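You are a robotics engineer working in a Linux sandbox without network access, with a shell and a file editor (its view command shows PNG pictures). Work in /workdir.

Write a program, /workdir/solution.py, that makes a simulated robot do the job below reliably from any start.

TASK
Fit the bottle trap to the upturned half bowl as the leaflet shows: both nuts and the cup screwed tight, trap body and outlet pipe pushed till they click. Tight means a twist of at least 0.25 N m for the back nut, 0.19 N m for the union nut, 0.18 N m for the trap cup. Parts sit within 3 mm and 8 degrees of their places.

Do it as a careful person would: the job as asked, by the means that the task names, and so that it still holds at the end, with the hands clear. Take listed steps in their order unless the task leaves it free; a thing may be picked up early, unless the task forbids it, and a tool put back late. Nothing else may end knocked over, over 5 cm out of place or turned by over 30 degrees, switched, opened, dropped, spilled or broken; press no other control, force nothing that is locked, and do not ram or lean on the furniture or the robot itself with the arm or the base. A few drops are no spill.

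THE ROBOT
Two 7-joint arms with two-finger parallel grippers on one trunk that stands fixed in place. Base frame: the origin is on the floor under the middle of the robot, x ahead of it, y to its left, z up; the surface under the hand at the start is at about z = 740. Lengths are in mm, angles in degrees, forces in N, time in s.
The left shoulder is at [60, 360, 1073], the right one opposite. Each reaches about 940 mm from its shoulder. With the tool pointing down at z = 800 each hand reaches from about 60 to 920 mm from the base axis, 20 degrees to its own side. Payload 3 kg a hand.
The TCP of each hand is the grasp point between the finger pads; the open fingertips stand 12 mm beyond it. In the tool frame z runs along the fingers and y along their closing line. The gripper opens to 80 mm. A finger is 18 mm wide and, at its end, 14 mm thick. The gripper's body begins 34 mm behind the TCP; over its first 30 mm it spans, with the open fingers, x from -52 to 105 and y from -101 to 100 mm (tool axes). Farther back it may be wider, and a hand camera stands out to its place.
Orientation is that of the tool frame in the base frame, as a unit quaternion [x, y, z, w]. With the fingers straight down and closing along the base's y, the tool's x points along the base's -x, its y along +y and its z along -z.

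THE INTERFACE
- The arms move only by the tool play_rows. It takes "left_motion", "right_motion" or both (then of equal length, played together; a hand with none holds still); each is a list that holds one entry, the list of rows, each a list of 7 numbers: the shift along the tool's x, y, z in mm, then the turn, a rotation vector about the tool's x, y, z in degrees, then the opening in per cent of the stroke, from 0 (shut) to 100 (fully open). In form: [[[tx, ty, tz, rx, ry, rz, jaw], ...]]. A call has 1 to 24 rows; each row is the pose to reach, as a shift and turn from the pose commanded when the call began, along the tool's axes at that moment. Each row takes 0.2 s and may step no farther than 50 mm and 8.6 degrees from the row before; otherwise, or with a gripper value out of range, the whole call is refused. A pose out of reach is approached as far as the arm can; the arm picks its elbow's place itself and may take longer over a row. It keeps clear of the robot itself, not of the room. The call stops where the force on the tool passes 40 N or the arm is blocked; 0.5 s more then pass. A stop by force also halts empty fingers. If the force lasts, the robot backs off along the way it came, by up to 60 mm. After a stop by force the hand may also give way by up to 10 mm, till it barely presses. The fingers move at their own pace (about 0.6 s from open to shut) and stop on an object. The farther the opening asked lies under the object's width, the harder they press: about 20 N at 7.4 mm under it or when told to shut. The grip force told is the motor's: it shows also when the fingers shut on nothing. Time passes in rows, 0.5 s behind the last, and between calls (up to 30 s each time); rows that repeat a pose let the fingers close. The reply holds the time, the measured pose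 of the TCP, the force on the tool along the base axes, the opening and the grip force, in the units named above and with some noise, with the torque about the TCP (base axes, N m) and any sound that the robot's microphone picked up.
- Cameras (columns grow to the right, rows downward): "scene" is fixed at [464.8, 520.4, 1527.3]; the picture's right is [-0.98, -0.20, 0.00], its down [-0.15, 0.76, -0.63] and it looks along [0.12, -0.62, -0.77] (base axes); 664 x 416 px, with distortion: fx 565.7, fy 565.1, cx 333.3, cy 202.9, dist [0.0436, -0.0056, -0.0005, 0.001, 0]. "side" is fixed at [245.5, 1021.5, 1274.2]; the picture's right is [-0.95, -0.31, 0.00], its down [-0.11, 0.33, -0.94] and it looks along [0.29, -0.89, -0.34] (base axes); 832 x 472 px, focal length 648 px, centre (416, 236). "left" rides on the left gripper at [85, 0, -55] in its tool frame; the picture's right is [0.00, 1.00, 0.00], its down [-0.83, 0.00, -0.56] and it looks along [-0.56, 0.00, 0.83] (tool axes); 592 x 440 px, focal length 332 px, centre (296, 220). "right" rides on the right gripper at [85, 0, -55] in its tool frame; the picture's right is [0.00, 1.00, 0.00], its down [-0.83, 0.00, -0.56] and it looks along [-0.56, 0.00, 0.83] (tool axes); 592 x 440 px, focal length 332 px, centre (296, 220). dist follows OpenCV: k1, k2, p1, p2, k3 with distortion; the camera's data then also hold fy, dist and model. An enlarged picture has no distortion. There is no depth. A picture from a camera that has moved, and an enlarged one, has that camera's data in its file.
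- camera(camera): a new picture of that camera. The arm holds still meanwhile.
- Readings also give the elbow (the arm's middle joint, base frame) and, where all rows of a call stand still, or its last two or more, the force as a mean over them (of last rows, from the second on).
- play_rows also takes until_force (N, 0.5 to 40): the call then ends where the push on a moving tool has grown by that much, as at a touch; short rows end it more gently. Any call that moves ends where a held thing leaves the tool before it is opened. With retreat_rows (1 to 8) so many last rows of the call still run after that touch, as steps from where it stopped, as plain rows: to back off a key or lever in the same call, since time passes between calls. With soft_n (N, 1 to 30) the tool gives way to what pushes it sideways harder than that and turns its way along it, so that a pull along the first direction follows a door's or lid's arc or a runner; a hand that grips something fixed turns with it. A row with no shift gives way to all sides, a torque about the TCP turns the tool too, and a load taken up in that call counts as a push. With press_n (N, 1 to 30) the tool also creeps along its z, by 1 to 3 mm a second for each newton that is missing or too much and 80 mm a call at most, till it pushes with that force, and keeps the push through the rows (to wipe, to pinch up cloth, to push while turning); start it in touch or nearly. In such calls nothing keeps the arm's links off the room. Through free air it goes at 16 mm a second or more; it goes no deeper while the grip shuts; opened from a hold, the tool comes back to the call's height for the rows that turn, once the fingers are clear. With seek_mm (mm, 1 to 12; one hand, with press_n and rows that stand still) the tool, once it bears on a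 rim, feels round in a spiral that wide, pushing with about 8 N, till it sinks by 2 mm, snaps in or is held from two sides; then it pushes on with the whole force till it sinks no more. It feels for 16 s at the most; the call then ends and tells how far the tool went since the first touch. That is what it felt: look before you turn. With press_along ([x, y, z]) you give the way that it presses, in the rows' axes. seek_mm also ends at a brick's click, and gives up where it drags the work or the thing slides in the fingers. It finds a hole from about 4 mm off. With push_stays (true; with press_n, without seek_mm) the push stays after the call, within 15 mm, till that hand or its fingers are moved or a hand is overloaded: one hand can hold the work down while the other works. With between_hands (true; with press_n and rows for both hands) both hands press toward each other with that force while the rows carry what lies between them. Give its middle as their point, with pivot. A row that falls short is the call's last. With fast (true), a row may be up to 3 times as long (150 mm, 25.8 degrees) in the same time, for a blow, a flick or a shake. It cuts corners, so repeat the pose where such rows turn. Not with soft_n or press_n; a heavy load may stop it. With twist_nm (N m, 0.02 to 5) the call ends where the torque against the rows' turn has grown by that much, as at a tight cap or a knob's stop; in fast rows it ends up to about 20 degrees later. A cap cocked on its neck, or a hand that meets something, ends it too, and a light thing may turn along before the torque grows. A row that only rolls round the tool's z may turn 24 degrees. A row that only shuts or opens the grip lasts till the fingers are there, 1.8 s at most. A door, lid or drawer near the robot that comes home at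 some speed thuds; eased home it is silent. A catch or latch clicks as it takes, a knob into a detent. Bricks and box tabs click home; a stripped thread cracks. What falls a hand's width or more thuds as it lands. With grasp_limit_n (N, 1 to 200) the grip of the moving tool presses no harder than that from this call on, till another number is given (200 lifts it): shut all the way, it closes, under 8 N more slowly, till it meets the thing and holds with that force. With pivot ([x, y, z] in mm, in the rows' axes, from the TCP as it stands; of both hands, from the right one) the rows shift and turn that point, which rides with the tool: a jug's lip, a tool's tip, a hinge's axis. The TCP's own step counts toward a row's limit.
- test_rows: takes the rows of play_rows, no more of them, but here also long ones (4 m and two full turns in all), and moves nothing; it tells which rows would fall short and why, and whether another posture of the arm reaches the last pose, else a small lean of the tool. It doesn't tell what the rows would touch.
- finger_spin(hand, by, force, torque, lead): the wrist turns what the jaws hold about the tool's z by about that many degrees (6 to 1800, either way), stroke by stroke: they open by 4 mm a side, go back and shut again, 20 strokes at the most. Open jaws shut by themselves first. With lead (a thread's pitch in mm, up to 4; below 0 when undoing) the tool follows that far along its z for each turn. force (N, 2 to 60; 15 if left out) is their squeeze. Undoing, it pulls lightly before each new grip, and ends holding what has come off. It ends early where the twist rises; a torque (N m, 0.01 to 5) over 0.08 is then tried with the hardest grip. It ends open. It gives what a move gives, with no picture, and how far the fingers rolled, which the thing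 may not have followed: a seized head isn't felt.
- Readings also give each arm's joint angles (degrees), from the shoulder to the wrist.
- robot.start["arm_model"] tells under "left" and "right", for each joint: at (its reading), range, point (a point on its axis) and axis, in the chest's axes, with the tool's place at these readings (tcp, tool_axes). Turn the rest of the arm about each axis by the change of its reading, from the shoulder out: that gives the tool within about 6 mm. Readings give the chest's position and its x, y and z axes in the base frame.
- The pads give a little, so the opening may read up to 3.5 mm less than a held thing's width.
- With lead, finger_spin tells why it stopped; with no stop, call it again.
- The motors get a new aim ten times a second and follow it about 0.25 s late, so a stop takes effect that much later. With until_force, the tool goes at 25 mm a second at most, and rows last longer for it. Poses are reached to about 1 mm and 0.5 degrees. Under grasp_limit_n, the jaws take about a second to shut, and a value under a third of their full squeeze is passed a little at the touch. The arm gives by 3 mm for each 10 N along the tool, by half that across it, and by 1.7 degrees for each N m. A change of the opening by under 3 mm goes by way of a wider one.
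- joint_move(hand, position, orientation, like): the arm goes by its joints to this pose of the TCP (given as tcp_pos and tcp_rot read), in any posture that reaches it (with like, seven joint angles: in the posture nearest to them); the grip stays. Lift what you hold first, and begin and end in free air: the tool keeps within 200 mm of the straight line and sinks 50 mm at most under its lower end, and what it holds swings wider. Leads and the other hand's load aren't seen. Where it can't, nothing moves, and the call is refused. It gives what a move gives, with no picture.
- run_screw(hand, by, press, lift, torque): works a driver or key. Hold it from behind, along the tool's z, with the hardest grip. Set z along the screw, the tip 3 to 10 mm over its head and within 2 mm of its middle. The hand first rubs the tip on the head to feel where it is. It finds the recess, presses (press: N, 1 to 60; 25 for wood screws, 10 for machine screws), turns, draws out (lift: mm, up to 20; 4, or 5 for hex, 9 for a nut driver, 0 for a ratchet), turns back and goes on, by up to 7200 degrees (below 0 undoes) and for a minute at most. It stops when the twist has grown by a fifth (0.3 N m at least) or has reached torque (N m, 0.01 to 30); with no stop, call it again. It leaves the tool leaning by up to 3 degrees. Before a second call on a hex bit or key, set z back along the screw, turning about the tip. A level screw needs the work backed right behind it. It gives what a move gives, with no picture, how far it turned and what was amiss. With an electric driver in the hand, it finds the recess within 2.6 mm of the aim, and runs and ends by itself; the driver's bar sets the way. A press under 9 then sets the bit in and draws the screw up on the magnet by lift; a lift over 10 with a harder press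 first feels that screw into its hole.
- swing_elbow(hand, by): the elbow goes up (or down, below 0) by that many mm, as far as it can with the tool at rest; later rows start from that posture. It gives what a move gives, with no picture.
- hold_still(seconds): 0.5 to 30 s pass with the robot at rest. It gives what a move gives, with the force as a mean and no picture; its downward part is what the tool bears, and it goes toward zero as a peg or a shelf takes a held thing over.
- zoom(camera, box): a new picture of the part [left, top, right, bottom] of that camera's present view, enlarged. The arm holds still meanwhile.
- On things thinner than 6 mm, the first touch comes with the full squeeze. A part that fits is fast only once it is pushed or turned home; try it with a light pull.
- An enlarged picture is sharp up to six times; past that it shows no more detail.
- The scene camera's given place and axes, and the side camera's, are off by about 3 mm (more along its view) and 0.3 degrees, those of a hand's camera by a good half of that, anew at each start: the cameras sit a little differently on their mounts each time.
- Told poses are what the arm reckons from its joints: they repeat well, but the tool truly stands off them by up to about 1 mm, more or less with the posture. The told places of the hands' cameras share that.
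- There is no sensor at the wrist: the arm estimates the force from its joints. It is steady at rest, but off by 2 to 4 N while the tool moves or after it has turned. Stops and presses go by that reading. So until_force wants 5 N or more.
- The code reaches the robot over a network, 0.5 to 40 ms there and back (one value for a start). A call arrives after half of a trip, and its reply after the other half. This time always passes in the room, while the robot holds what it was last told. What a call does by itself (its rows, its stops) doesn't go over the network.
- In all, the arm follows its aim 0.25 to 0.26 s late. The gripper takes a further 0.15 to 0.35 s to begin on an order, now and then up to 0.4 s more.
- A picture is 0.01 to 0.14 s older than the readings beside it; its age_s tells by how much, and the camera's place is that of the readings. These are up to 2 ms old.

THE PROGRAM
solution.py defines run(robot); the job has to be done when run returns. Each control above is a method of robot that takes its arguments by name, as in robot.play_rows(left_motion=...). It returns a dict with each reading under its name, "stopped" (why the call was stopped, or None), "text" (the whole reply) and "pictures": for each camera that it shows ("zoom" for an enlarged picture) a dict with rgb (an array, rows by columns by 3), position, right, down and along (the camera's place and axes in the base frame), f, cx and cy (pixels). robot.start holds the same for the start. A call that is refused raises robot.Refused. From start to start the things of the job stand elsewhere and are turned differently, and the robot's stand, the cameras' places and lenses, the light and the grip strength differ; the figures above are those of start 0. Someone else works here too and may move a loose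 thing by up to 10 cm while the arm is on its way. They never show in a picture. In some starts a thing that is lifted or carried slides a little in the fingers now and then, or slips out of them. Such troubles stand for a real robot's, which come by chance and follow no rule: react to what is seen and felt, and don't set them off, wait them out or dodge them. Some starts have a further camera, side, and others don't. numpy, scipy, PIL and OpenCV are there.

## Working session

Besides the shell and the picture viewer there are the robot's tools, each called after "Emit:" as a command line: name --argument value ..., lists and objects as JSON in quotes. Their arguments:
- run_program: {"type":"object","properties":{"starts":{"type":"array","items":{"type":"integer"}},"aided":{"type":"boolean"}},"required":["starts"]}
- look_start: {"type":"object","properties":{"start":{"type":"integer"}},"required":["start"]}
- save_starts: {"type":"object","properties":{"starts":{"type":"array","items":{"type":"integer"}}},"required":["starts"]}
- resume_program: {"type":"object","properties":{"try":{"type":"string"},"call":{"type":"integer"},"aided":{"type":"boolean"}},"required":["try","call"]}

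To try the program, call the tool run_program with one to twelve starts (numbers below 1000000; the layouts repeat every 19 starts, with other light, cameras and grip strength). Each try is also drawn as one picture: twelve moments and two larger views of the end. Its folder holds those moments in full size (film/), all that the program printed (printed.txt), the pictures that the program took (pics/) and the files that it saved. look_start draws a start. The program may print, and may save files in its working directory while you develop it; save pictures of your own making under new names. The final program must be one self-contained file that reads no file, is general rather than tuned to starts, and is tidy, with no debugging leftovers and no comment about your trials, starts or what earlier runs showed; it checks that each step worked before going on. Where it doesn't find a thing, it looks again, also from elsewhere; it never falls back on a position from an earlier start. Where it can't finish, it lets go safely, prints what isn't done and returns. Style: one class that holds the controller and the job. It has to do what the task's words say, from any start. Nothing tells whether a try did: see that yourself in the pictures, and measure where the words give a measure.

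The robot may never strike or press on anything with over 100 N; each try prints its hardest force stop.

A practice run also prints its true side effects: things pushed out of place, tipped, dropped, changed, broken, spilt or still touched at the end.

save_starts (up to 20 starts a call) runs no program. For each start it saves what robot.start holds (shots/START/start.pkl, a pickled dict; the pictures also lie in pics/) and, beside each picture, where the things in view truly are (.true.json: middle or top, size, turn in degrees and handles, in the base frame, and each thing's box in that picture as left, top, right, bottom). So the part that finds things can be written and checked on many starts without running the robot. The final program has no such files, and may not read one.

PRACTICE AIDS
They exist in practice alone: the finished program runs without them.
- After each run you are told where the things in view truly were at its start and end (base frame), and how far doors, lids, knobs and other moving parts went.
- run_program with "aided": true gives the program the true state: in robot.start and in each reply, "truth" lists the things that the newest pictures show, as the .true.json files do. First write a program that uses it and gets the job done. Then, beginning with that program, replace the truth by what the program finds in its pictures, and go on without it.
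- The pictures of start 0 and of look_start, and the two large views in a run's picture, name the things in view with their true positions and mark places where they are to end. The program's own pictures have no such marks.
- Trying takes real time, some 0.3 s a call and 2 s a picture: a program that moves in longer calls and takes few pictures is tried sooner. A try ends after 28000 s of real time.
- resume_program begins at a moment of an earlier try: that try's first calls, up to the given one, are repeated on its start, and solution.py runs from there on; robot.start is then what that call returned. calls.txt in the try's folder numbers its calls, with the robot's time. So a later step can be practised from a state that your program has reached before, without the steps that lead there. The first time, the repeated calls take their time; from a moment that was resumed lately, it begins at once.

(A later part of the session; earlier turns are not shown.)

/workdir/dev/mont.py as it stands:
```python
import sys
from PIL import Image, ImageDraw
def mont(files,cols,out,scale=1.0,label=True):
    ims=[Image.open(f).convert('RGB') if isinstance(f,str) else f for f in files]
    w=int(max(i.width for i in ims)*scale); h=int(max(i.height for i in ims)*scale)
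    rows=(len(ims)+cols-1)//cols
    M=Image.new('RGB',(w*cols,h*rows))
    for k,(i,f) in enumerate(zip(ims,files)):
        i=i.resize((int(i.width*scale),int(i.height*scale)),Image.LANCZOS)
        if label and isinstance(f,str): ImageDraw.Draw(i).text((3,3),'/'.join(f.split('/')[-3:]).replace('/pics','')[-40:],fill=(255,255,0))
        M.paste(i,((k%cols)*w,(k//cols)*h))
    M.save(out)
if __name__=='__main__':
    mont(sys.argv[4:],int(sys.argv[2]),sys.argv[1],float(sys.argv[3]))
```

```bash
cd /workdir; cat $(ls -d runs/* | tail -1)/printed.txt
```

```text
  fit1  waste: [603.29 -73.34 811.23] d [ 1.29 -0.34  1.23] axis [-0.  0.] score 0.85
  fit2  waste: [602.51 -72.01 811.26] d [0.51 0.99 1.26] axis [ 0. -0.] score 0.82
  fit3  waste: [600.99 -72.66 811.09] d [-1.01  0.34  1.09] axis [-0. -0.] score 0.84
  fit4  waste: [601.79 -74.3  811.53] d [-0.21 -1.3   1.53] axis [-0. -0.] score 0.73
cal right [np.float64(-1.129), np.float64(-0.956), np.float64(0.833), np.float64(-0.027), np.float64(-0.015), np.float64(0.006), np.float64(602.174), np.float64(-73.22), np.float64(846.054)] 2.3529445867926704
  fit5  waste: [604.95 -71.78 809.68] d [ 2.95  1.22 -0.32] axis [0. 0.] score 0.80
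  fit6  waste: [604.   -76.07 809.95] d [ 2.   -3.07 -0.05] axis [-0.  0.] score 0.77
  fit7  waste: [599.52 -76.3  809.94] d [-2.48 -3.3  -0.06] axis [ 0. -0.] score 0.81
  fit8  waste: [599.16 -71.88 810.22] d [-2.84  1.12  0.22] axis [-0.  0.] score 0.75
cal left [np.float64(2.974), np.float64(-1.896), np.float64(-1.285), np.float64(-0.055), np.float64(-0.128), np.float64(-0.122), np.float64(601.863), np.float64(-73.591), np.float64(846.008)] 3.1416046916833973
PICK rubber washer
  fit9 pre rubber washer: [630.16 102.68 748.48] d [-0.84 -0.32 -0.52] axis [ 0. -0.] score 0.73
  [49.8] exact 3 err [-0.46 -0.18 -0.58]: [629.7 102.5 767.9] F [0.6, -1.4, -2.1] T [-0.23, 0.55, -0.25] w 72.0 g 0.1 stop None []
  [51.1] down: [630.1 102.5 758.1] F [-1.2, 0.2, 0.3] T [-0.03, -0.17, 0.07] w 72.0 g 0.0 stop None []
  [54.0] grip: [630.1 102.5 758.2] F [-1.4, -0.1, 0.0] T [-0.11, -0.26, 0.05] w 59.1 g 20.3 stop None []
  held [0.21 0.03 9.72]
  [56.1] lifted: [629.6 102.6 889.4] F [-0.8, 0.3, -0.9] T [0.0, -0.24, 0.13] w 59.1 g 20.3 stop None []
  fit10 hand rubber washer: [ 602.68 -113.67  865.96] d [ 0.12 -0.61  0.29] axis [ 0.18 -0.76] score 0.55
  held [-0.4   0.15  9.44] [-0.61  0.12 -0.29]
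  fit11 target waste: [601.85 -73.57 809.76] d [-0.15 -0.57 -0.24] axis [ 0. -0.] score 0.78
  [65.5] exact 3 err [0.5  0.28 0.01]: [602.2 -72.9 857.2] F [0.3, 0.4, -0.8] T [-0.08, 0.0, 0.06] w 59.1 g 19.7 stop None []
  [67.5] on: [600.9 -73.3 822.7] F [-1.0, 0.5, 0.8] T [-0.01, -0.25, -0.07] w 59.1 g 19.9 stop None []
  [69.9] grip: [601.  -73.2 822.7] F [-0.5, 0.2, 1.6] T [0.0, -0.07, 0.09] w 70.3 g 0.1 stop None []
  TRUE upturned half bowl [602.0, -73.0, 793.0] [740.0, 846.0] -88.0 0
  TRUE rubber washer [602.0, -73.0, 812.0] [810.0, 815.0] -89.0 0
PICK fibre washer
  fit12 pre fibre washer: [718.35  90.85 748.76] d [-1.65 -0.15 -0.24] axis [0. 0.] score 0.75
  [81.8] exact 3 err [ 0.45  0.45 -0.76]: [718.8  91.3 766. ] F [-0.2, -0.2, 0.1] T [0.2, -0.12, -0.04] w 72.2 g 0.0 stop None []
  [83.0] down: [718.3  90.  758.7] F [-0.1, -1.4, 0.6] T [0.06, -0.09, -0.17] w 72.2 g 0.0 stop None []
  [86.0] grip: [718.2  90.  758.7] F [0.3, -1.1, 0.9] T [0.01, -0.08, -0.1] w 59.1 g 19.6 stop None []
  held [0.83 0.04 9.95]
  [88.0] lifted: [718.2  90.3 889.6] F [0.0, -0.5, -0.7] T [0.08, 0.02, 0.01] w 59.1 g 20.3 stop None []
  fit13 hand fibre washer: [ 602.42 -112.63  865.56] d [ 0.38 -0.24  0.31] axis [-0.63  0.22] score 0.62
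  held [0.6  0.42 9.64] [-0.24  0.38 -0.31]
  fit14 target waste: [601.87 -73.7  809.66] d [-0.13 -0.7  -0.34] axis [-0. -0.] score 0.75
  [97.2] exact 3 err [-0.25  0.3   0.4 ]: [601.2 -74.  857.7] F [0.6, 0.5, 0.0] T [-0.17, 0.1, -0.03] w 59.1 g 20.2 stop None []
  [99.0] on: [601.4 -73.9 828.2] F [-0.7, -0.3, 1.3] T [-0.05, -0.3, -0.06] w 59.1 g 19.8 stop None []
  [101.4] grip: [601.4 -73.9 828.3] F [-1.0, -0.1, 1.1] T [-0.05, -0.38, -0.09] w 70.0 g 0.1 stop None []
  TRUE upturned half bowl [602.0, -73.0, 793.0] [740.0, 846.0] -88.0 0
  TRUE fibre washer [602.0, -73.0, 816.0] [815.0, 818.0] -90.0 0
PICK back nut
  fit15 pre back nut: [529.58 151.15 740.24] d [-0.42  0.15  0.24] axis [0. 0.] score 0.77
  [114.4] exact 3 err [-0.68 -0.75 -0.24]: [528.9 150.4 769. ] F [-0.6, -0.4, 1.4] T [0.07, -0.15, -0.03] w 68.9 g 0.0 stop None []
  [115.9] down: [529.9 152.  756.3] F [-0.2, -0.8, 0.1] T [0.09, 0.06, 0.04] w 68.9 g 0.0 stop None []
  [118.6] grip: [529.9 151.2 756.2] F [0.1, -0.6, -0.6] T [0.05, -0.02, 0.09] w 56.0 g 20.3 stop None []
  held [-0.1  -0.32 15.96]
  [120.7] lifted: [529.7 152.1 895. ] F [0.5, -1.0, -1.1] T [0.03, 0.07, 0.08] w 56.0 g 20.3 stop None []
  fit16 hand back nut: [ 602.25 -115.16  865.77] d [ 0.42 -1.56 -0.67] axis [0.43 1.2 ] score 0.68
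  held [-1.66  0.1  16.63] [-1.56  0.42  0.67]
  fit17 target waste: [601.91 -73.83 809.81] d [-0.09 -0.83 -0.19] axis [-0. -0.] score 0.76
  [131.6] exact 3 err [ 0.49  0.47 -0.14]: [602.3 -71.7 864.3] F [-0.3, 0.1, -0.8] T [-0.06, -0.11, 0.14] w 56.0 g 20.5 stop None []
  [134.6] on: [602.  -72.6 843.3] F [0.1, -1.2, 1.2] T [0.28, 0.06, -0.09] w 56.0 g 19.7 stop stopped in row 12 (left hand): the force on the tool changed by as much as was asked; the commanded pose now lies on the row's line, as far along as the tool got ["stopped in row 12 (left hand): the force on the tool changed by as much as was asked; the commanded pose now lies on the row's line, as far along as the tool got"]
  TRUE upturned half bowl [602.0, -73.0, 793.0] [740.0, 846.0] -88.0 0
  TRUE back nut [602.0, -73.0, 834.0] [827.0, 841.0] -101.0 0
  [163.9] spin: [602.1 -73.1 840.6] F [-0.3, -0.5, -0.2] T [0.08, 0.04, -0.05] w 71.1 g 0.0 stop None ['fingers rolled: 360.0', 'strokes: 4']
  TRUE upturned half bowl [602.0, -73.0, 793.0] [740.0, 846.0] -88.0 0
  TRUE back nut [602.0, -73.0, 832.0] [825.0, 839.0] -100.0 0
  [193.5] spin: [602.2 -72.3 838.7] F [-0.2, -0.8, -0.5] T [0.01, 0.11, -0.07] w 71.1 g 0.1 stop None ['fingers rolled: 360.0', 'strokes: 4']
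  TRUE upturned half bowl [602.0, -72.0, 793.0] [740.0, 846.0] -88.0 0
  TRUE back nut [602.0, -72.0, 830.0] [823.0, 837.0] -101.0 0
```

```bash
cd /workdir; R=runs/009_start0; python3 dev/mont.py dev/v.png 3 0.75 $R/fit_{10,11,13,15,16,17}*.jpg; cat $R/calls.txt | tail -12
```

```text
102 129.4 s play_rows
103 130.5 s play_rows
104 131.6 s play_rows
105 134.6 s play_rows
106 134.6 s camera
107 135.7 s hold_still
108 163.9 s finger_spin
109 163.9 s camera
110 164.9 s hold_still
111 193.5 s finger_spin
112 193.5 s camera
113 194.5 s hold_still
```

View /workdir/dev/v.png

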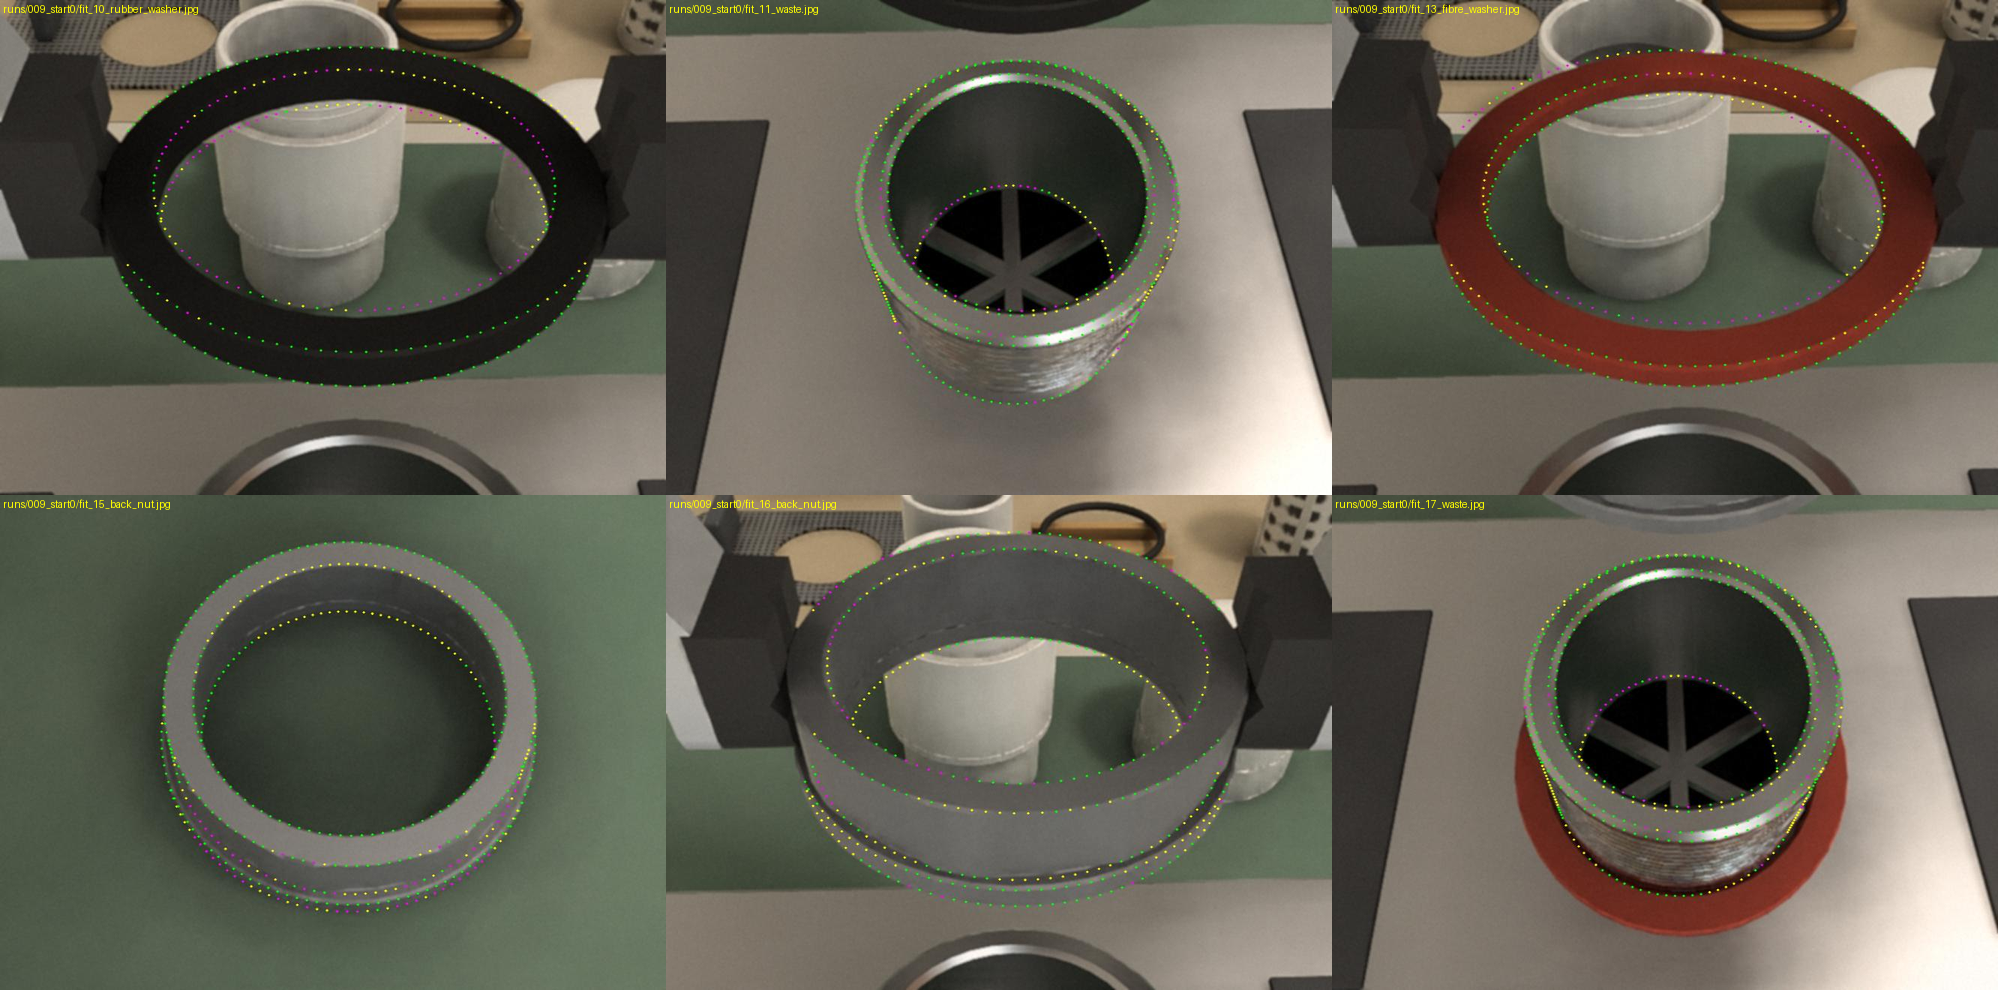

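```bash
cd /workdir; ls; ls dev runs; cat dev/vis.py
```

```text
dev
pics
runs
shots
solution.py
start0
tab.py
dev:
base.py
mont.py
p1.py
p2.py
p3.py
p4.py
p5.py
proto.py
run1.py
shapes_try.py
v.png
v2.png
v3.png
vis.py

runs:
002_start1
003_start0
004_start0
005_start0
006_start11
007_start0
008_start0
009_start0
import numpy as np, cv2
from scipy.spatial.transform import Rotation as Rot

def torus(r, t):
    return [(r + t * np.cos(a), t + t * np.sin(a)) for a in np.radians(np.arange(-75, 285, 30))]

# outlines (radius, height), counter-clockwise, of the turned pieces of each part, with their x offset
SHAPES = {
    'rubber washer': [(0, [(24, 0), (30, 0), (30, 5), (24, 5)])],
    'fibre washer': [(0, [(24, 0), (30, 0), (30, 3), (24, 3)])],
    'cup seal': [(0, torus(26.8, 1.55))],
    'back nut': [(0, [(24, 0), (30, 0), (30, 2), (28.5, 2), (28.5, 14), (24, 14)])],
    'flanged seal': [(0, [(13, 0), (17.7, 0), (18.5, .8), (18.5, 8), (22.4, 8), (22.4, 11), (15.5, 11), (15.5, 16.2), (14.7, 17), (13, 17)])],
    'flanged tailpiece': [(0, [(16, 0), (22.4, 0), (22.4, 2), (19, 2), (19, 61.2), (18.2, 62), (16, 62)])],
    'union nut': [(0, [(24, 0), (28.2, 0), (28.2, 21), (19.5, 21), (19.5, 18), (24, 18)])],
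    'trap body': [(0, [(19.5, 0), (23, 0), (23, 20), (28, 20), (28, 63), (25, 63), (25, 74.2), (24.2, 75), (22, 75), (22, 50), (19.5, 50)]),
                  (57, [(0, 35), (10, 36.5), (17, 43), (19.3, 52), (19.3, 75), (16.3, 75), (16.3, 55), (0, 55)])],
    'dip tube': [(0, [(15, 0), (17.2, 0), (18, .8), (18, 67.2), (17.2, 68), (15, 68)])],
    'trap cup': [(0, [(25.5, 0), (29.3, 0), (29.3, 12), (28, 12), (28, 45), (26.5, 47), (0, 47), (0, 44), (25.5, 44)])],
    'outlet pipe': [(0, [(13.5, 0), (15.2, 0), (16, .8), (16, 74.2), (15.2, 75), (13.5, 75)])],
    'waste': [(0, [(19, 0), (23.5, 0), (23.5, 35.1), (22.6, 36), (19.9, 36), (19, 35.1)])],
}
SHAPES['back nut']=[(0,[(23.9,0),(30,0),(30,3),(28.4,3),(28.4,14),(23.9,14)])]
SHAPES['flanged seal']=[(0, [(13, 0), (17.7, 0), (18.5, .8), (18.5, 9), (22.4, 9), (22.4, 11), (15.5, 11), (15.5, 16), (14.6, 16.9), (13, 16.9)])]
SHAPES['union nut']=[(0, [(24, 0), (28.1, 0), (28.1, 21.2), (19.5, 21.2), (19.5, 17.8), (24, 17.8)])]
SHAPES['trap cup']=[(0,[(25.7, 0), (29.2, 0), (29.2, 14), (28.4, 14), (28.4, 40.2), (27.3, 44), (0, 47), (0, 43), (25.7, 40)])]
SHAPES['trap body']=[(0, [(19.4, 0), (24.2, 0), (24.2, 25), (28.5, 25), (28.5, 62.3), (25.1, 62.3), (25.1, 74.7), (21.9, 74.7), (21.9, 60.3), (24,60.3),(24,30),(19.4, 24)]),
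                  (57, [(0, 24), (10, 26), (16, 32), (18.7, 38), (19.2, 57), (19.2, 73), (17.2,73),(16.35, 72.2), (16.35, 57), (0, 57)])]
_CELL = 0.25
_RASTER = {}
def raster(outline):
    key = tuple(map(tuple, outline))
    if key not in _RASTER:
        pts = np.array(outline, float)
        r, z = np.meshgrid((np.arange(int(pts[:, 0].max() / _CELL) + 2) + .5) * _CELL, (np.arange(int(pts[:, 1].max() / _CELL) + 2) + .5) * _CELL, indexing='ij')
        inside = np.zeros(r.shape, bool)
        for a, b in zip(pts, np.roll(pts, -1, 0)):
            if a[1] != b[1]:
                inside ^= ((a[1] > z) != (b[1] > z)) & (r < a[0] + (z - a[1]) * (b[0] - a[0]) / (b[1] - a[1]))
        _RASTER[key] = inside
    return _RASTER[key]

def hidden(points, eye, shape):
    """Which points (in the part's frame) the part hides from the eye."""
    ray = eye - points
    ray /= np.linalg.norm(ray, axis=1, keepdims=True)
    out = np.zeros(len(points), bool)
    for x0, outline in shape:
        grid = raster(outline)
        mid = np.array([x0, 0, grid.shape[1] * _CELL / 2])
        size = np.hypot(grid.shape[0], grid.shape[1] / 2) * _CELL
        t = np.maximum(((mid - points) * ray).sum(1)[:, None] + np.arange(-size, size, 0.8), 0.6)
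        q = points[:, None] + t[..., None] * ray[:, None]
        i = (np.hypot(q[..., 0] - x0, q[..., 1]) / _CELL).astype(int)
        j = np.floor(q[..., 2] / _CELL).astype(int)
        out |= (grid[np.minimum(i, grid.shape[0] - 1), np.clip(j, 0, grid.shape[1] - 1)] & (j >= 0)).any(1)
    return out

def model_edges(shape, eye, spacing=1.5):
    """Points, tangents and weights of the edges that the eye sees (all in the part's frame)."""
    P, T, W, N = [], [], [], []
    for x0, outline in shape:
        pts = np.array(outline, float); o = np.array([x0, 0, 0.]); e = eye - o
        d = np.roll(pts, -1, 0) - pts
        n = np.stack([d[:, 1], -d[:, 0]], 1) / np.linalg.norm(d, axis=1, keepdims=True)
        for k, (r, z) in enumerate(pts):
            n1, n2 = n[k - 1], n[k]
            if r > 1:
                a = np.linspace(0, 2 * np.pi, int(2 * np.pi * r / spacing), endpoint=False)
                c, s = np.cos(a), np.sin(a)
                out = e[0] * c + e[1] * s - r
                f1, f2 = n1[0] * out + n1[1] * (e[2] - z) > 0, n2[0] * out + n2[1] * (e[2] - z) > 0
                convex = n1[0] * n2[1] - n1[1] * n2[0] > 0
                bend = n1 @ n2
                w = np.where(f1 != f2, 1.0 * convex, f1 * (0 if bend > .8 else .3 if bend > .3 else 1.0 if convex else .4))
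                m = (n1 + n2) / np.linalg.norm(n1 + n2); keep = w > 0
                P.append((o + np.stack([r * c, r * s, np.full_like(c, z)], 1))[keep]); T.append(np.stack([-s, c, 0 * c], 1)[keep]); W.append(w[keep])
                N.append(np.stack([m[0] * c, m[0] * s, np.full_like(c, m[1])], 1)[keep])
            length = np.linalg.norm(d[k])
            if n2[0] > .3 and length > 4:
                cosine = (r - n2[1] / n2[0] * (e[2] - z)) / max(np.hypot(e[0], e[1]), 1e-6)
                if abs(cosine) < 1:
                    t = np.linspace(0, 1, int(length / spacing) + 2)[1:-1, None]
                    for a in np.arctan2(e[1], e[0]) + np.array([-1, 1]) * np.arccos(cosine):
                        lift = np.array([[np.cos(a), np.sin(a), 0], [0, 0, 1]])
                        P.append(o + (pts[k] + t * d[k]) @ lift); T.append(np.tile(d[k] / length @ lift, (len(t), 1))); W.append(np.ones(len(t))); N.append(np.tile(n2 @ lift, (len(t), 1)))
    P, T, W, N = map(np.concatenate, (P, T, W, N))
    keep = ~hidden(P + 0.35 * N, eye, shape)
    return P[keep], T[keep], W[keep]

def project(view, P):
    q = (P - view['eye']) @ view['axes']
    return q[..., :2] / np.maximum(q[..., 2:], 1) * view['f'] + view['centre']

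def sample(image, uv):
    flat = uv.reshape(-1, 2).astype(np.float32); n = len(flat)
    flat = np.concatenate([flat, np.zeros((-n % 1000, 2), np.float32)]).reshape(-1, 1000, 2)
    out = cv2.remap(image, flat, None, cv2.INTER_LINEAR, borderMode=cv2.BORDER_CONSTANT)
    return out.reshape(-1, *image.shape[2:])[:n].reshape(*uv.shape[:-1], *image.shape[2:])

def make_view(pic):
    v = dict(rgb=pic['rgb'], eye=np.array(pic['position'], float), axes=Rot.from_matrix(np.stack([pic['right'], pic['down'], pic['along']], 1)).as_matrix(), f=pic['f'], centre=np.array([pic['cx'], pic['cy']]) - .5)
    tone = cv2.GaussianBlur(np.sqrt(pic['rgb'].astype(np.float32) + 8), (0, 0), 1.1)
    v['gx'], v['gy'] = cv2.Sobel(tone, -1, 1, 0, scale=1 / 8), cv2.Sobel(tone, -1, 0, 1, scale=1 / 8)
    v['noise'] = max(float(np.median(np.sqrt((v['gx']**2 + v['gy']**2).sum(2)))), 0.02)
    v['free'] = np.zeros(tone.shape[:2], np.float32); v['free'][3:-3, 3:-3] = 1
    return v

def fit(shape, views, pos, rot, sigma, windows=(2.5, 1.5, .8, .5, .35, .35), debug=None):
    """Refine a pose. sigma: prior of shift (mm) and turn (degrees) about base axes."""
    pos0 = pos = np.array(pos, float); rot0 = rot
    prior = np.diag(1 / np.maximum(np.r_[sigma[:3], np.radians(sigma[3:])], 1e-6)**2)
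    for it, window in enumerate(windows):
        if it in (0, 2):
            edges = [model_edges(shape, rot.T @ (v['eye'] - pos)) for v in views]
        J, E, Wt, found, total, dbg = [], [], [], 0, 1e-9, []
        for v, (P, T, W) in zip(views, edges):
            arm = P @ rot.T; X = pos + arm
            uv = project(v, X); t = project(v, X + T @ rot.T * .1) - uv
            n = np.stack([-t[:, 1], t[:, 0]], 1); n /= np.linalg.norm(n, axis=1, keepdims=True) + 1e-12
            ok = sample(v['free'], uv) > .99
            if ok.sum() < 5: continue
            arm, X, uv, n, W = arm[ok], X[ok], uv[ok], n[ok], W[ok]
            scale = v['f'] / np.linalg.norm(X - v['eye'], axis=1).mean()
            reach = max(window * scale, 1.5)
            s = np.arange(-np.ceil(reach) - 1, np.ceil(reach) + 1.1, .5)
            line = uv[:, None] + s[:, None] * n[:, None]
            gx, gy = sample(v['gx'], line), sample(v['gy'], line)
            g = np.linalg.norm(gx * n[:, None, :1] + gy * n[:, None, 1:], axis=2)
            across = np.linalg.norm(gx * n[:, None, 1:] - gy * n[:, None, :1], axis=2)
            mid = g[:, 1:-1]
            strength = mid / (mid + 5 * v['noise']) * ((mid >= g[:, :-2]) & (mid > g[:, 2:]) & (mid > 2 * across[:, 1:-1]) & (mid > 2 * v['noise']))
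            k = np.argmax(strength * np.exp(-.5 * (s[1:-1] / reach)**2), 1); i = np.arange(len(k))
            a, b, c = g[i, k], g[i, k + 1], g[i, k + 2]
            e = (s[k + 1] + .25 * (a - c) / np.minimum(a - 2 * b + c, -1e-9)) / scale
            G = np.stack([((project(v, X + .1 * d) - uv) * n).sum(1) / (.1 * scale) for d in np.eye(3)], 1)
            J.append(np.hstack([G, np.cross(arm, G)])); E.append(np.where(strength[i, k] > 0, e, 0)); Wt.append(W * strength[i, k])
            found += (W * (strength[i, k] > 0) * (abs(e) < max(.3, 1.2 / scale))).sum(); total += W.sum()
            dbg.append((v, uv, np.where(strength[i, k] > 0, e, 9), W))
        if not J: return dict(pos=pos, rot=rot, score=0, info=np.zeros((6, 6)), seen=0)
        J, E, Wt = np.concatenate(J), np.concatenate(E), np.concatenate(Wt)
        now = np.r_[pos - pos0, Rot.from_matrix(rot @ rot0.T).as_rotvec()]
        step = np.zeros(6)
        for _ in range(5):
            w = Wt / (1 + ((E - J @ step) / (.4 * window))**2)**2 / 0.4**2
            info = J.T @ (w[:, None] * J)
            step = np.linalg.solve(info + prior, J.T @ (w * E) - prior @ now)
        pos = pos + step[:3]; rot = Rot.from_rotvec(step[3:]).as_matrix() @ rot
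    if debug is not None: debug.extend(dbg)
    return dict(pos=pos, rot=rot, score=found / total, info=info, seen=total)

def flow(view, blur):
    """Edge directions as doubled angles, each edge counting about one, spread over blur pixels."""
    gx, gy = view['gx'], view['gy']
    a, b = (gx * gx - gy * gy).sum(2), 2 * (gx * gy).sum(2)
    m = np.hypot(a, b)
    ridge = np.sqrt(m) >= .7 * cv2.dilate(np.sqrt(m), np.ones((5, 5)))
    w = ridge * view['free'] / (m + (4 * view['noise'])**2)
    return cv2.GaussianBlur(np.dstack([a * w, b * w]).astype(np.float32), (0, 0), blur)

def coarse(shape, views, pos, rot, shifts, blur=.6):
    """The scores of the part moved by each of the shifts."""
    score = np.zeros(len(shifts)); total = 1e-9
    for v in views:
        P, T, W = model_edges(shape, rot.T @ (v['eye'] - pos), 3.0)
        X = pos + P @ rot.T; uv = project(v, X); t = project(v, X + T @ rot.T * .1) - uv
        a = 2 * np.arctan2(t[:, 0], -t[:, 1])
        field = flow(v, max(.7, blur * v['f'] / np.linalg.norm(pos - v['eye'])))
        f = sample(field, project(v, X + shifts[:, None]))
        score += (f[..., 0] * np.cos(a) + f[..., 1] * np.sin(a)) @ W; total += W.sum()
    return score / total

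def grid(*axes):
    return np.stack(np.meshgrid(*axes, indexing='ij'), -1).reshape(-1, len(axes)).astype(float)

def draw(dbg):
    v, uv, e, W = dbg
    im = cv2.resize(v['rgb'], None, fx=1.5, fy=1.5, interpolation=cv2.INTER_CUBIC).copy()
    for (x, y), d, w in zip((uv + .5) * 1.5 - .5, e, W):
        cv2.circle(im, (int(x * 16), int(y * 16)), 16, (0, 255, 0) if abs(d) < .2 else (255, 255, 0) if abs(d) < 1 else (255, 0, 255), -1, cv2.LINE_AA, 4)
    return im
```

```bash
cd /workdir; cat dev/proto.py; cat dev/run1.py; cat tab.py
```

```text
from scipy.optimize import least_squares
import pickle
from PIL import Image
np.set_printoptions(suppress=True,precision=2,linewidth=200)
DOWN = np.diag([-1.0, 1.0, -1.0]); UP=np.array([0,0,1.])
def turn(axis,a): return Rot.from_euler(axis,a,degrees=True).as_matrix()
def tool(yaw,lean=0): return turn('z',yaw)@turn('y',lean)@DOWN
_a=np.radians(34.2); CAM=np.array([[0,1,0],[-np.cos(_a),0,-np.sin(_a)],[-np.sin(_a),0,np.cos(_a)]]).T
class P:
    def __init__(s,robot):
        s.r=robot; s.last=robot.start; s.jaw={h:robot.start[h+'_width']/.8 for h in('left','right')}
        s.jaw={h:min(100,j) for h,j in s.jaw.items()}
        s.mount={h:np.zeros(6) for h in s.jaw}; s.n=0
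    def tcp(s,h): return np.array(s.last[h+'_tcp_pos'],float), Rot.from_quat(s.last[h+'_tcp_rot']).as_matrix()
    def rep(s,h,tag):
        r=s.last; p,R=s.tcp(h)
        extra=[l for l in r['text'].split('\n') if not l.startswith(('left_','right_','time','chest','left j','right j'))]
        print(f"  [{r['time']}] {tag}: {p} F {r[h+'_force']} T {r[h+'_wrist_torque']} w {r[h+'_width']} g {r[h+'_gripper_force']} stop {r['stopped']} {extra}")
    def play(s,h,poses,jaw=None,**kw):
        if jaw is not None: s.jaw[h]=jaw
        while poses:
            ch,poses=poses[:24],poses[24:]
            p0,R0=s.tcp(h)
            rows=[[float(x) for x in (*(R0.T@(a-p0)),*Rot.from_matrix(R0.T@b).as_rotvec(degrees=True),s.jaw[h])] for a,b in ch]
            s.last=s.r.play_rows(**{h+'_motion':[rows]},**kw)
            if s.last['stopped']: break
        return s.last
    def move(s,h,p=None,R=None,jaw=None,step=42,astep=7,hold=0,**kw):
        p0,R0=s.tcp(h); p=p0 if p is None else np.array(p,float); R=R0 if R is None else R
        rv=Rot.from_matrix(R0.T@R).as_rotvec(degrees=True)
        n=max(1,int(np.ceil(max(np.linalg.norm(p-p0)/step,np.linalg.norm(rv)/astep))))
        return s.play(h,[(p0+(p-p0)*k/n, R0@Rot.from_rotvec(rv*k/n,degrees=True).as_matrix()) for k in range(1,n+1)]+[(p,R)]*hold,jaw,**kw)
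    def exact(s,h,p,R):
        for k in range(4):
            s.move(h,p,R,hold=2); q,Q=s.tcp(h)
            if np.linalg.norm((q-p)[:2])<.2 and Rot.from_matrix(Q.T@R).magnitude()<.004: break
        s.rep(h,f'exact {k} err {q-p}')
    def grip(s,h,jaw,**kw):
        s.move(h,jaw=jaw,hold=1,**kw); s.move(h,hold=2); s.rep(h,'grip')
    def look(s,h,Pts,half):
        p,R=s.tcp(h); nom=dict(eye=p+R@[85,0,-55],axes=R@CAM,f=332.3,centre=np.array([296,220.]))
        Pts=np.atleast_2d(Pts); uv=project(nom,(Pts[:,None]+half*np.r_[np.eye(3)[:2],-np.eye(3)[:2]]).reshape(-1,3))
        lo,hi=uv.min(0),uv.max(0); k=np.clip(((hi-lo)/[592,440]).max()*1.1,1/6,1); sz=k*np.array([592,440]); lo=np.clip((lo+hi-sz)/2,0,[592,440]-sz)
        pic=s.r.zoom(camera=h,box=[int(x) for x in (*lo,*(lo+sz))])['pictures']['zoom']
        v=make_view(pic); m=s.mount[h]; v['raw']=(p,v['axes'])
        v['eye']=p+v['axes']@(CAM.T@[85,0,-55]+m[:3]); v['axes']=v['axes']@Rot.from_rotvec(m[3:],degrees=True).as_matrix()
        w=s.last[h+'_width']/2
        for sg in(-1,1):
            for box in (((-10,10),(w-.5,w+15),(-9,13)),((-11.5,11.5),(w+7,w+27),(-30,-8))):
                c=grid(*box)*[1,sg,1]
                cv2.fillConvexPoly(v['free'],cv2.convexHull(np.clip(project(v,p+c@R.T),-5000,5000).astype(np.int32)),0)
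        return v
    def locate(s,name,v,pos,rot,sigma,span=4,tag=''):
        sh=grid(np.arange(-span,span+.1,.5),np.arange(-span,span+.1,.5),[0]); sc=coarse(SHAPES[name],[v],pos,rot,sh)
        d=[]; r=fit(SHAPES[name],[v],pos+sh[sc.argmax()],rot,sigma,windows=(1.5,1,.8,.5,.35,.35),debug=d)
        s.n+=1; Image.fromarray(draw(d[0])).rotate(180).save(f'fit_{s.n:02d}_{name.replace(" ","_")}.jpg')
        print(f"  fit{s.n} {tag} {name}: {r['pos']} d {r['pos']-pos} axis {np.degrees(r['rot'][:2,2])} score {r['score']:.2f}")
        return r
    def calibrate(s,h,name,pos,top,yaws):
        obs=[]
        for yaw,dz in zip(yaws,(45,100,45,100)):
            s.move(h,pos+UP*(top+dz),tool(yaw),hold=3)
            v=s.look(h,[pos,pos+UP*top],36); r=s.locate(name,v,pos,np.eye(3),[3,3,3,0,0,0],5)
            q=v['axes'].T@(r['pos']+UP*top-v['eye']); C=np.linalg.inv(r['info'][:3,:3])+np.eye(3)*.1**2
            obs.append((v['eye'],v['axes'],q,np.linalg.cholesky(np.linalg.inv(C)).T))
        def f(x): return np.r_[np.concatenate([L@(e+A@(x[:3]+Rot.from_rotvec(x[3:6],degrees=True).apply(q))-x[6:]) for e,A,q,L in obs]),x[:3]/2.5,x[3:6]/.2,(x[8]-pos[2]-top)/.6]
        r=least_squares(f,np.r_[np.zeros(6),pos+UP*top]); s.mount[h]=r.x[:6]; print('cal',h,list(r.x.round(3)),r.cost)
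    def pick(s,h,name,pos,rot,yaw,tips,width,lean=0,force=None):
        top=max(z for r,z in SHAPES[name][0][1]); R=tool(yaw,lean)
        print('PICK',name)
        p,_=s.tcp(h); zs=max(p[2],s.safe); s.move(h,[p[0],p[1],zs]); s.move(h,[pos[0],pos[1],zs],R,jaw=min(100,(width+12)/.8))
        s.move(h,[pos[0],pos[1],max(pos[2]+top+50,850)],R,hold=3)
        r=s.locate(name,s.look(h,[pos,pos+UP*top],36 if 'body' not in name else 70),pos,rot,[3,3,.5,0,0,5*('body' in name)],tag='pre')
        g=r['pos']+UP*(tips+12)
        s.move(h,g+UP*(top-tips+5),R); s.exact(h,g+UP*(top-tips+3),R)
        s.move(h,g,R,hold=2,until_force=7); s.rep(h,'down')
        s.grip(h,0,**({'grasp_limit_n':force} if force else {})); p,Q=s.tcp(h)
        s.held=(Q.T@(r['pos']-p),Q.T@r['rot']); print('  held',s.held[0])
        s.move(h,p+UP*20,step=10); s.move(h,[p[0],p[1],s.safe+tips+12]); s.rep(h,'lifted')
    def aim(s,h,name,tname,tpos,trot,mouth,R,off=0,ahead=40):
        # mouth: height of the target's top over its foot
        top=max(z for r,z in SHAPES[name][0][1]); T=tpos+trot[:,0]*off+UP*mouth
        p,_=s.tcp(h); goal=T+UP*20-R@s.held[0]; fw=-R[:,0]*[1,1,0]; fw/=np.linalg.norm(fw)
        s.move(h,[p[0],p[1],max(p[2],goal[2])]); s.move(h,goal+fw*ahead,R,hold=3)
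        p,Q=s.tcp(h); pos,rot=p+Q@s.held[0],Q@s.held[1]
        r=s.locate(name,s.look(h,[pos,pos+UP*top],36 if 'body' not in name else 60),pos,rot,[3,3,3,3,3,3*('body' in name)],tag='hand')
        held=(Q.T@(r['pos']-p),Q.T@r['rot']); print('  held',held[0],held[0]-s.held[0])
        t=s.locate(tname,s.look(h,[T-UP*10,T],34 if 'body' not in tname else 60),tpos,trot,[3,3,2,0,0,3*('body' in tname)],tag='target')
        s.held=held; T=t['pos']+t['rot'][:,0]*off+UP*mouth
        g=T-R@held[0]
        s.move(h,g+UP*20,R); s.move(h,g+UP*3,R); s.exact(h,g+UP*2,R)
        return g,t
    def away(s,h,width,dz=60):
        s.grip(h,min(100,(width+10)/.8)); p,R=s.tcp(h); s.move(h,p+UP*dz,step=20)
    def truth(s,*names):
        r=s.r.camera(camera='scene'); r=s.r.hold_still(seconds=.5)
        for t in r.get('truth',[]):
            if t['name'] in names: print('  TRUE',t['name'],t['centre'],t['foot_top_z'],t['yaw'],t['tilt'])
def run(robot):
    s=P(robot); T={t['name']:t for t in robot.start['truth']}; I=np.eye(3)
    foot=lambda n: np.r_[T[n]['centre'][:2],T[n]['foot_top_z'][0]]
    W=np.array([602,-73,810.]); s.safe=880
    s.move('left',[450,400,1100]); s.calibrate('right','waste',W,36,(-80,0,80,160)); s.move('right',R=tool(80)); s.move('right',[450,-400,1100],tool(0))
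    s.calibrate('left','waste',W,36,(80,0,-80,-160)); s.move('left',R=tool(-80))
    h='left'
    for n,yaw,seat in (('rubber washer',-98,810),('fibre washer',-98,815)):
        s.pick(h,n,foot(n),I,yaw,-2.5,60)
        g,t=s.aim(h,n,'waste',W,I,36,tool(-90))
        s.move(h,g-UP*(846-seat-4),tool(-90),step=5,until_force=6); s.rep(h,'on'); s.away(h,60); s.truth(n,'upturned half bowl')
    n='back nut'; s.pick(h,n,foot(n),I,-90,3.5,57)
    g,t=s.aim(h,n,'waste',W,I,36,tool(-90))
    s.move(h,g-UP*28,tool(-90),step=2,until_force=6); s.rep(h,'on'); s.truth(n,'upturned half bowl')
    for k in range(2):
        s.last=robot.finger_spin(hand=h,by=360,lead=2.3,force=15); s.rep(h,'spin'); s.truth(n,'upturned half bowl')
import json,glob,pickle,numpy as np
names=['upturned half bowl','rubber washer','fibre washer','cup seal','washer rest','back nut','flanged seal','flanged tailpiece','union nut','trap body','dip tube','trap cup','outlet pipe']
for s in range(19):
    T={}
    for f in glob.glob(f'shots/{s}/pics/*.true.json'):
        for t in json.load(open(f))['things']: T[t['name']]=t
    st=pickle.load(open(f'shots/{s}/start.pkl','rb'))
    print('==',s,list(st['pictures']),st['pictures']['scene']['position'],st['left_tcp_pos'],st['right_tcp_pos'],st['chest position'], st['pictures']['left']['rgb'].shape, st['pictures']['left']['f'], st['pictures']['left'].get('dist'))
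    print('  '+' | '.join(f"{n.split()[0][:4]}{n.split()[-1][:4]} {T[n]['centre'][0]:.0f},{T[n]['centre'][1]:.0f},{T[n]['yaw']:.0f}" if n in T else n+' --' for n in names))
    print('  sizes', [ (T[n]['size'],T[n]['foot_top_z']) for n in ['upturned half bowl','washer rest'] if n in T], [ (n,t['centre'][:2]) for n,t in T.items() if n not in names])
```

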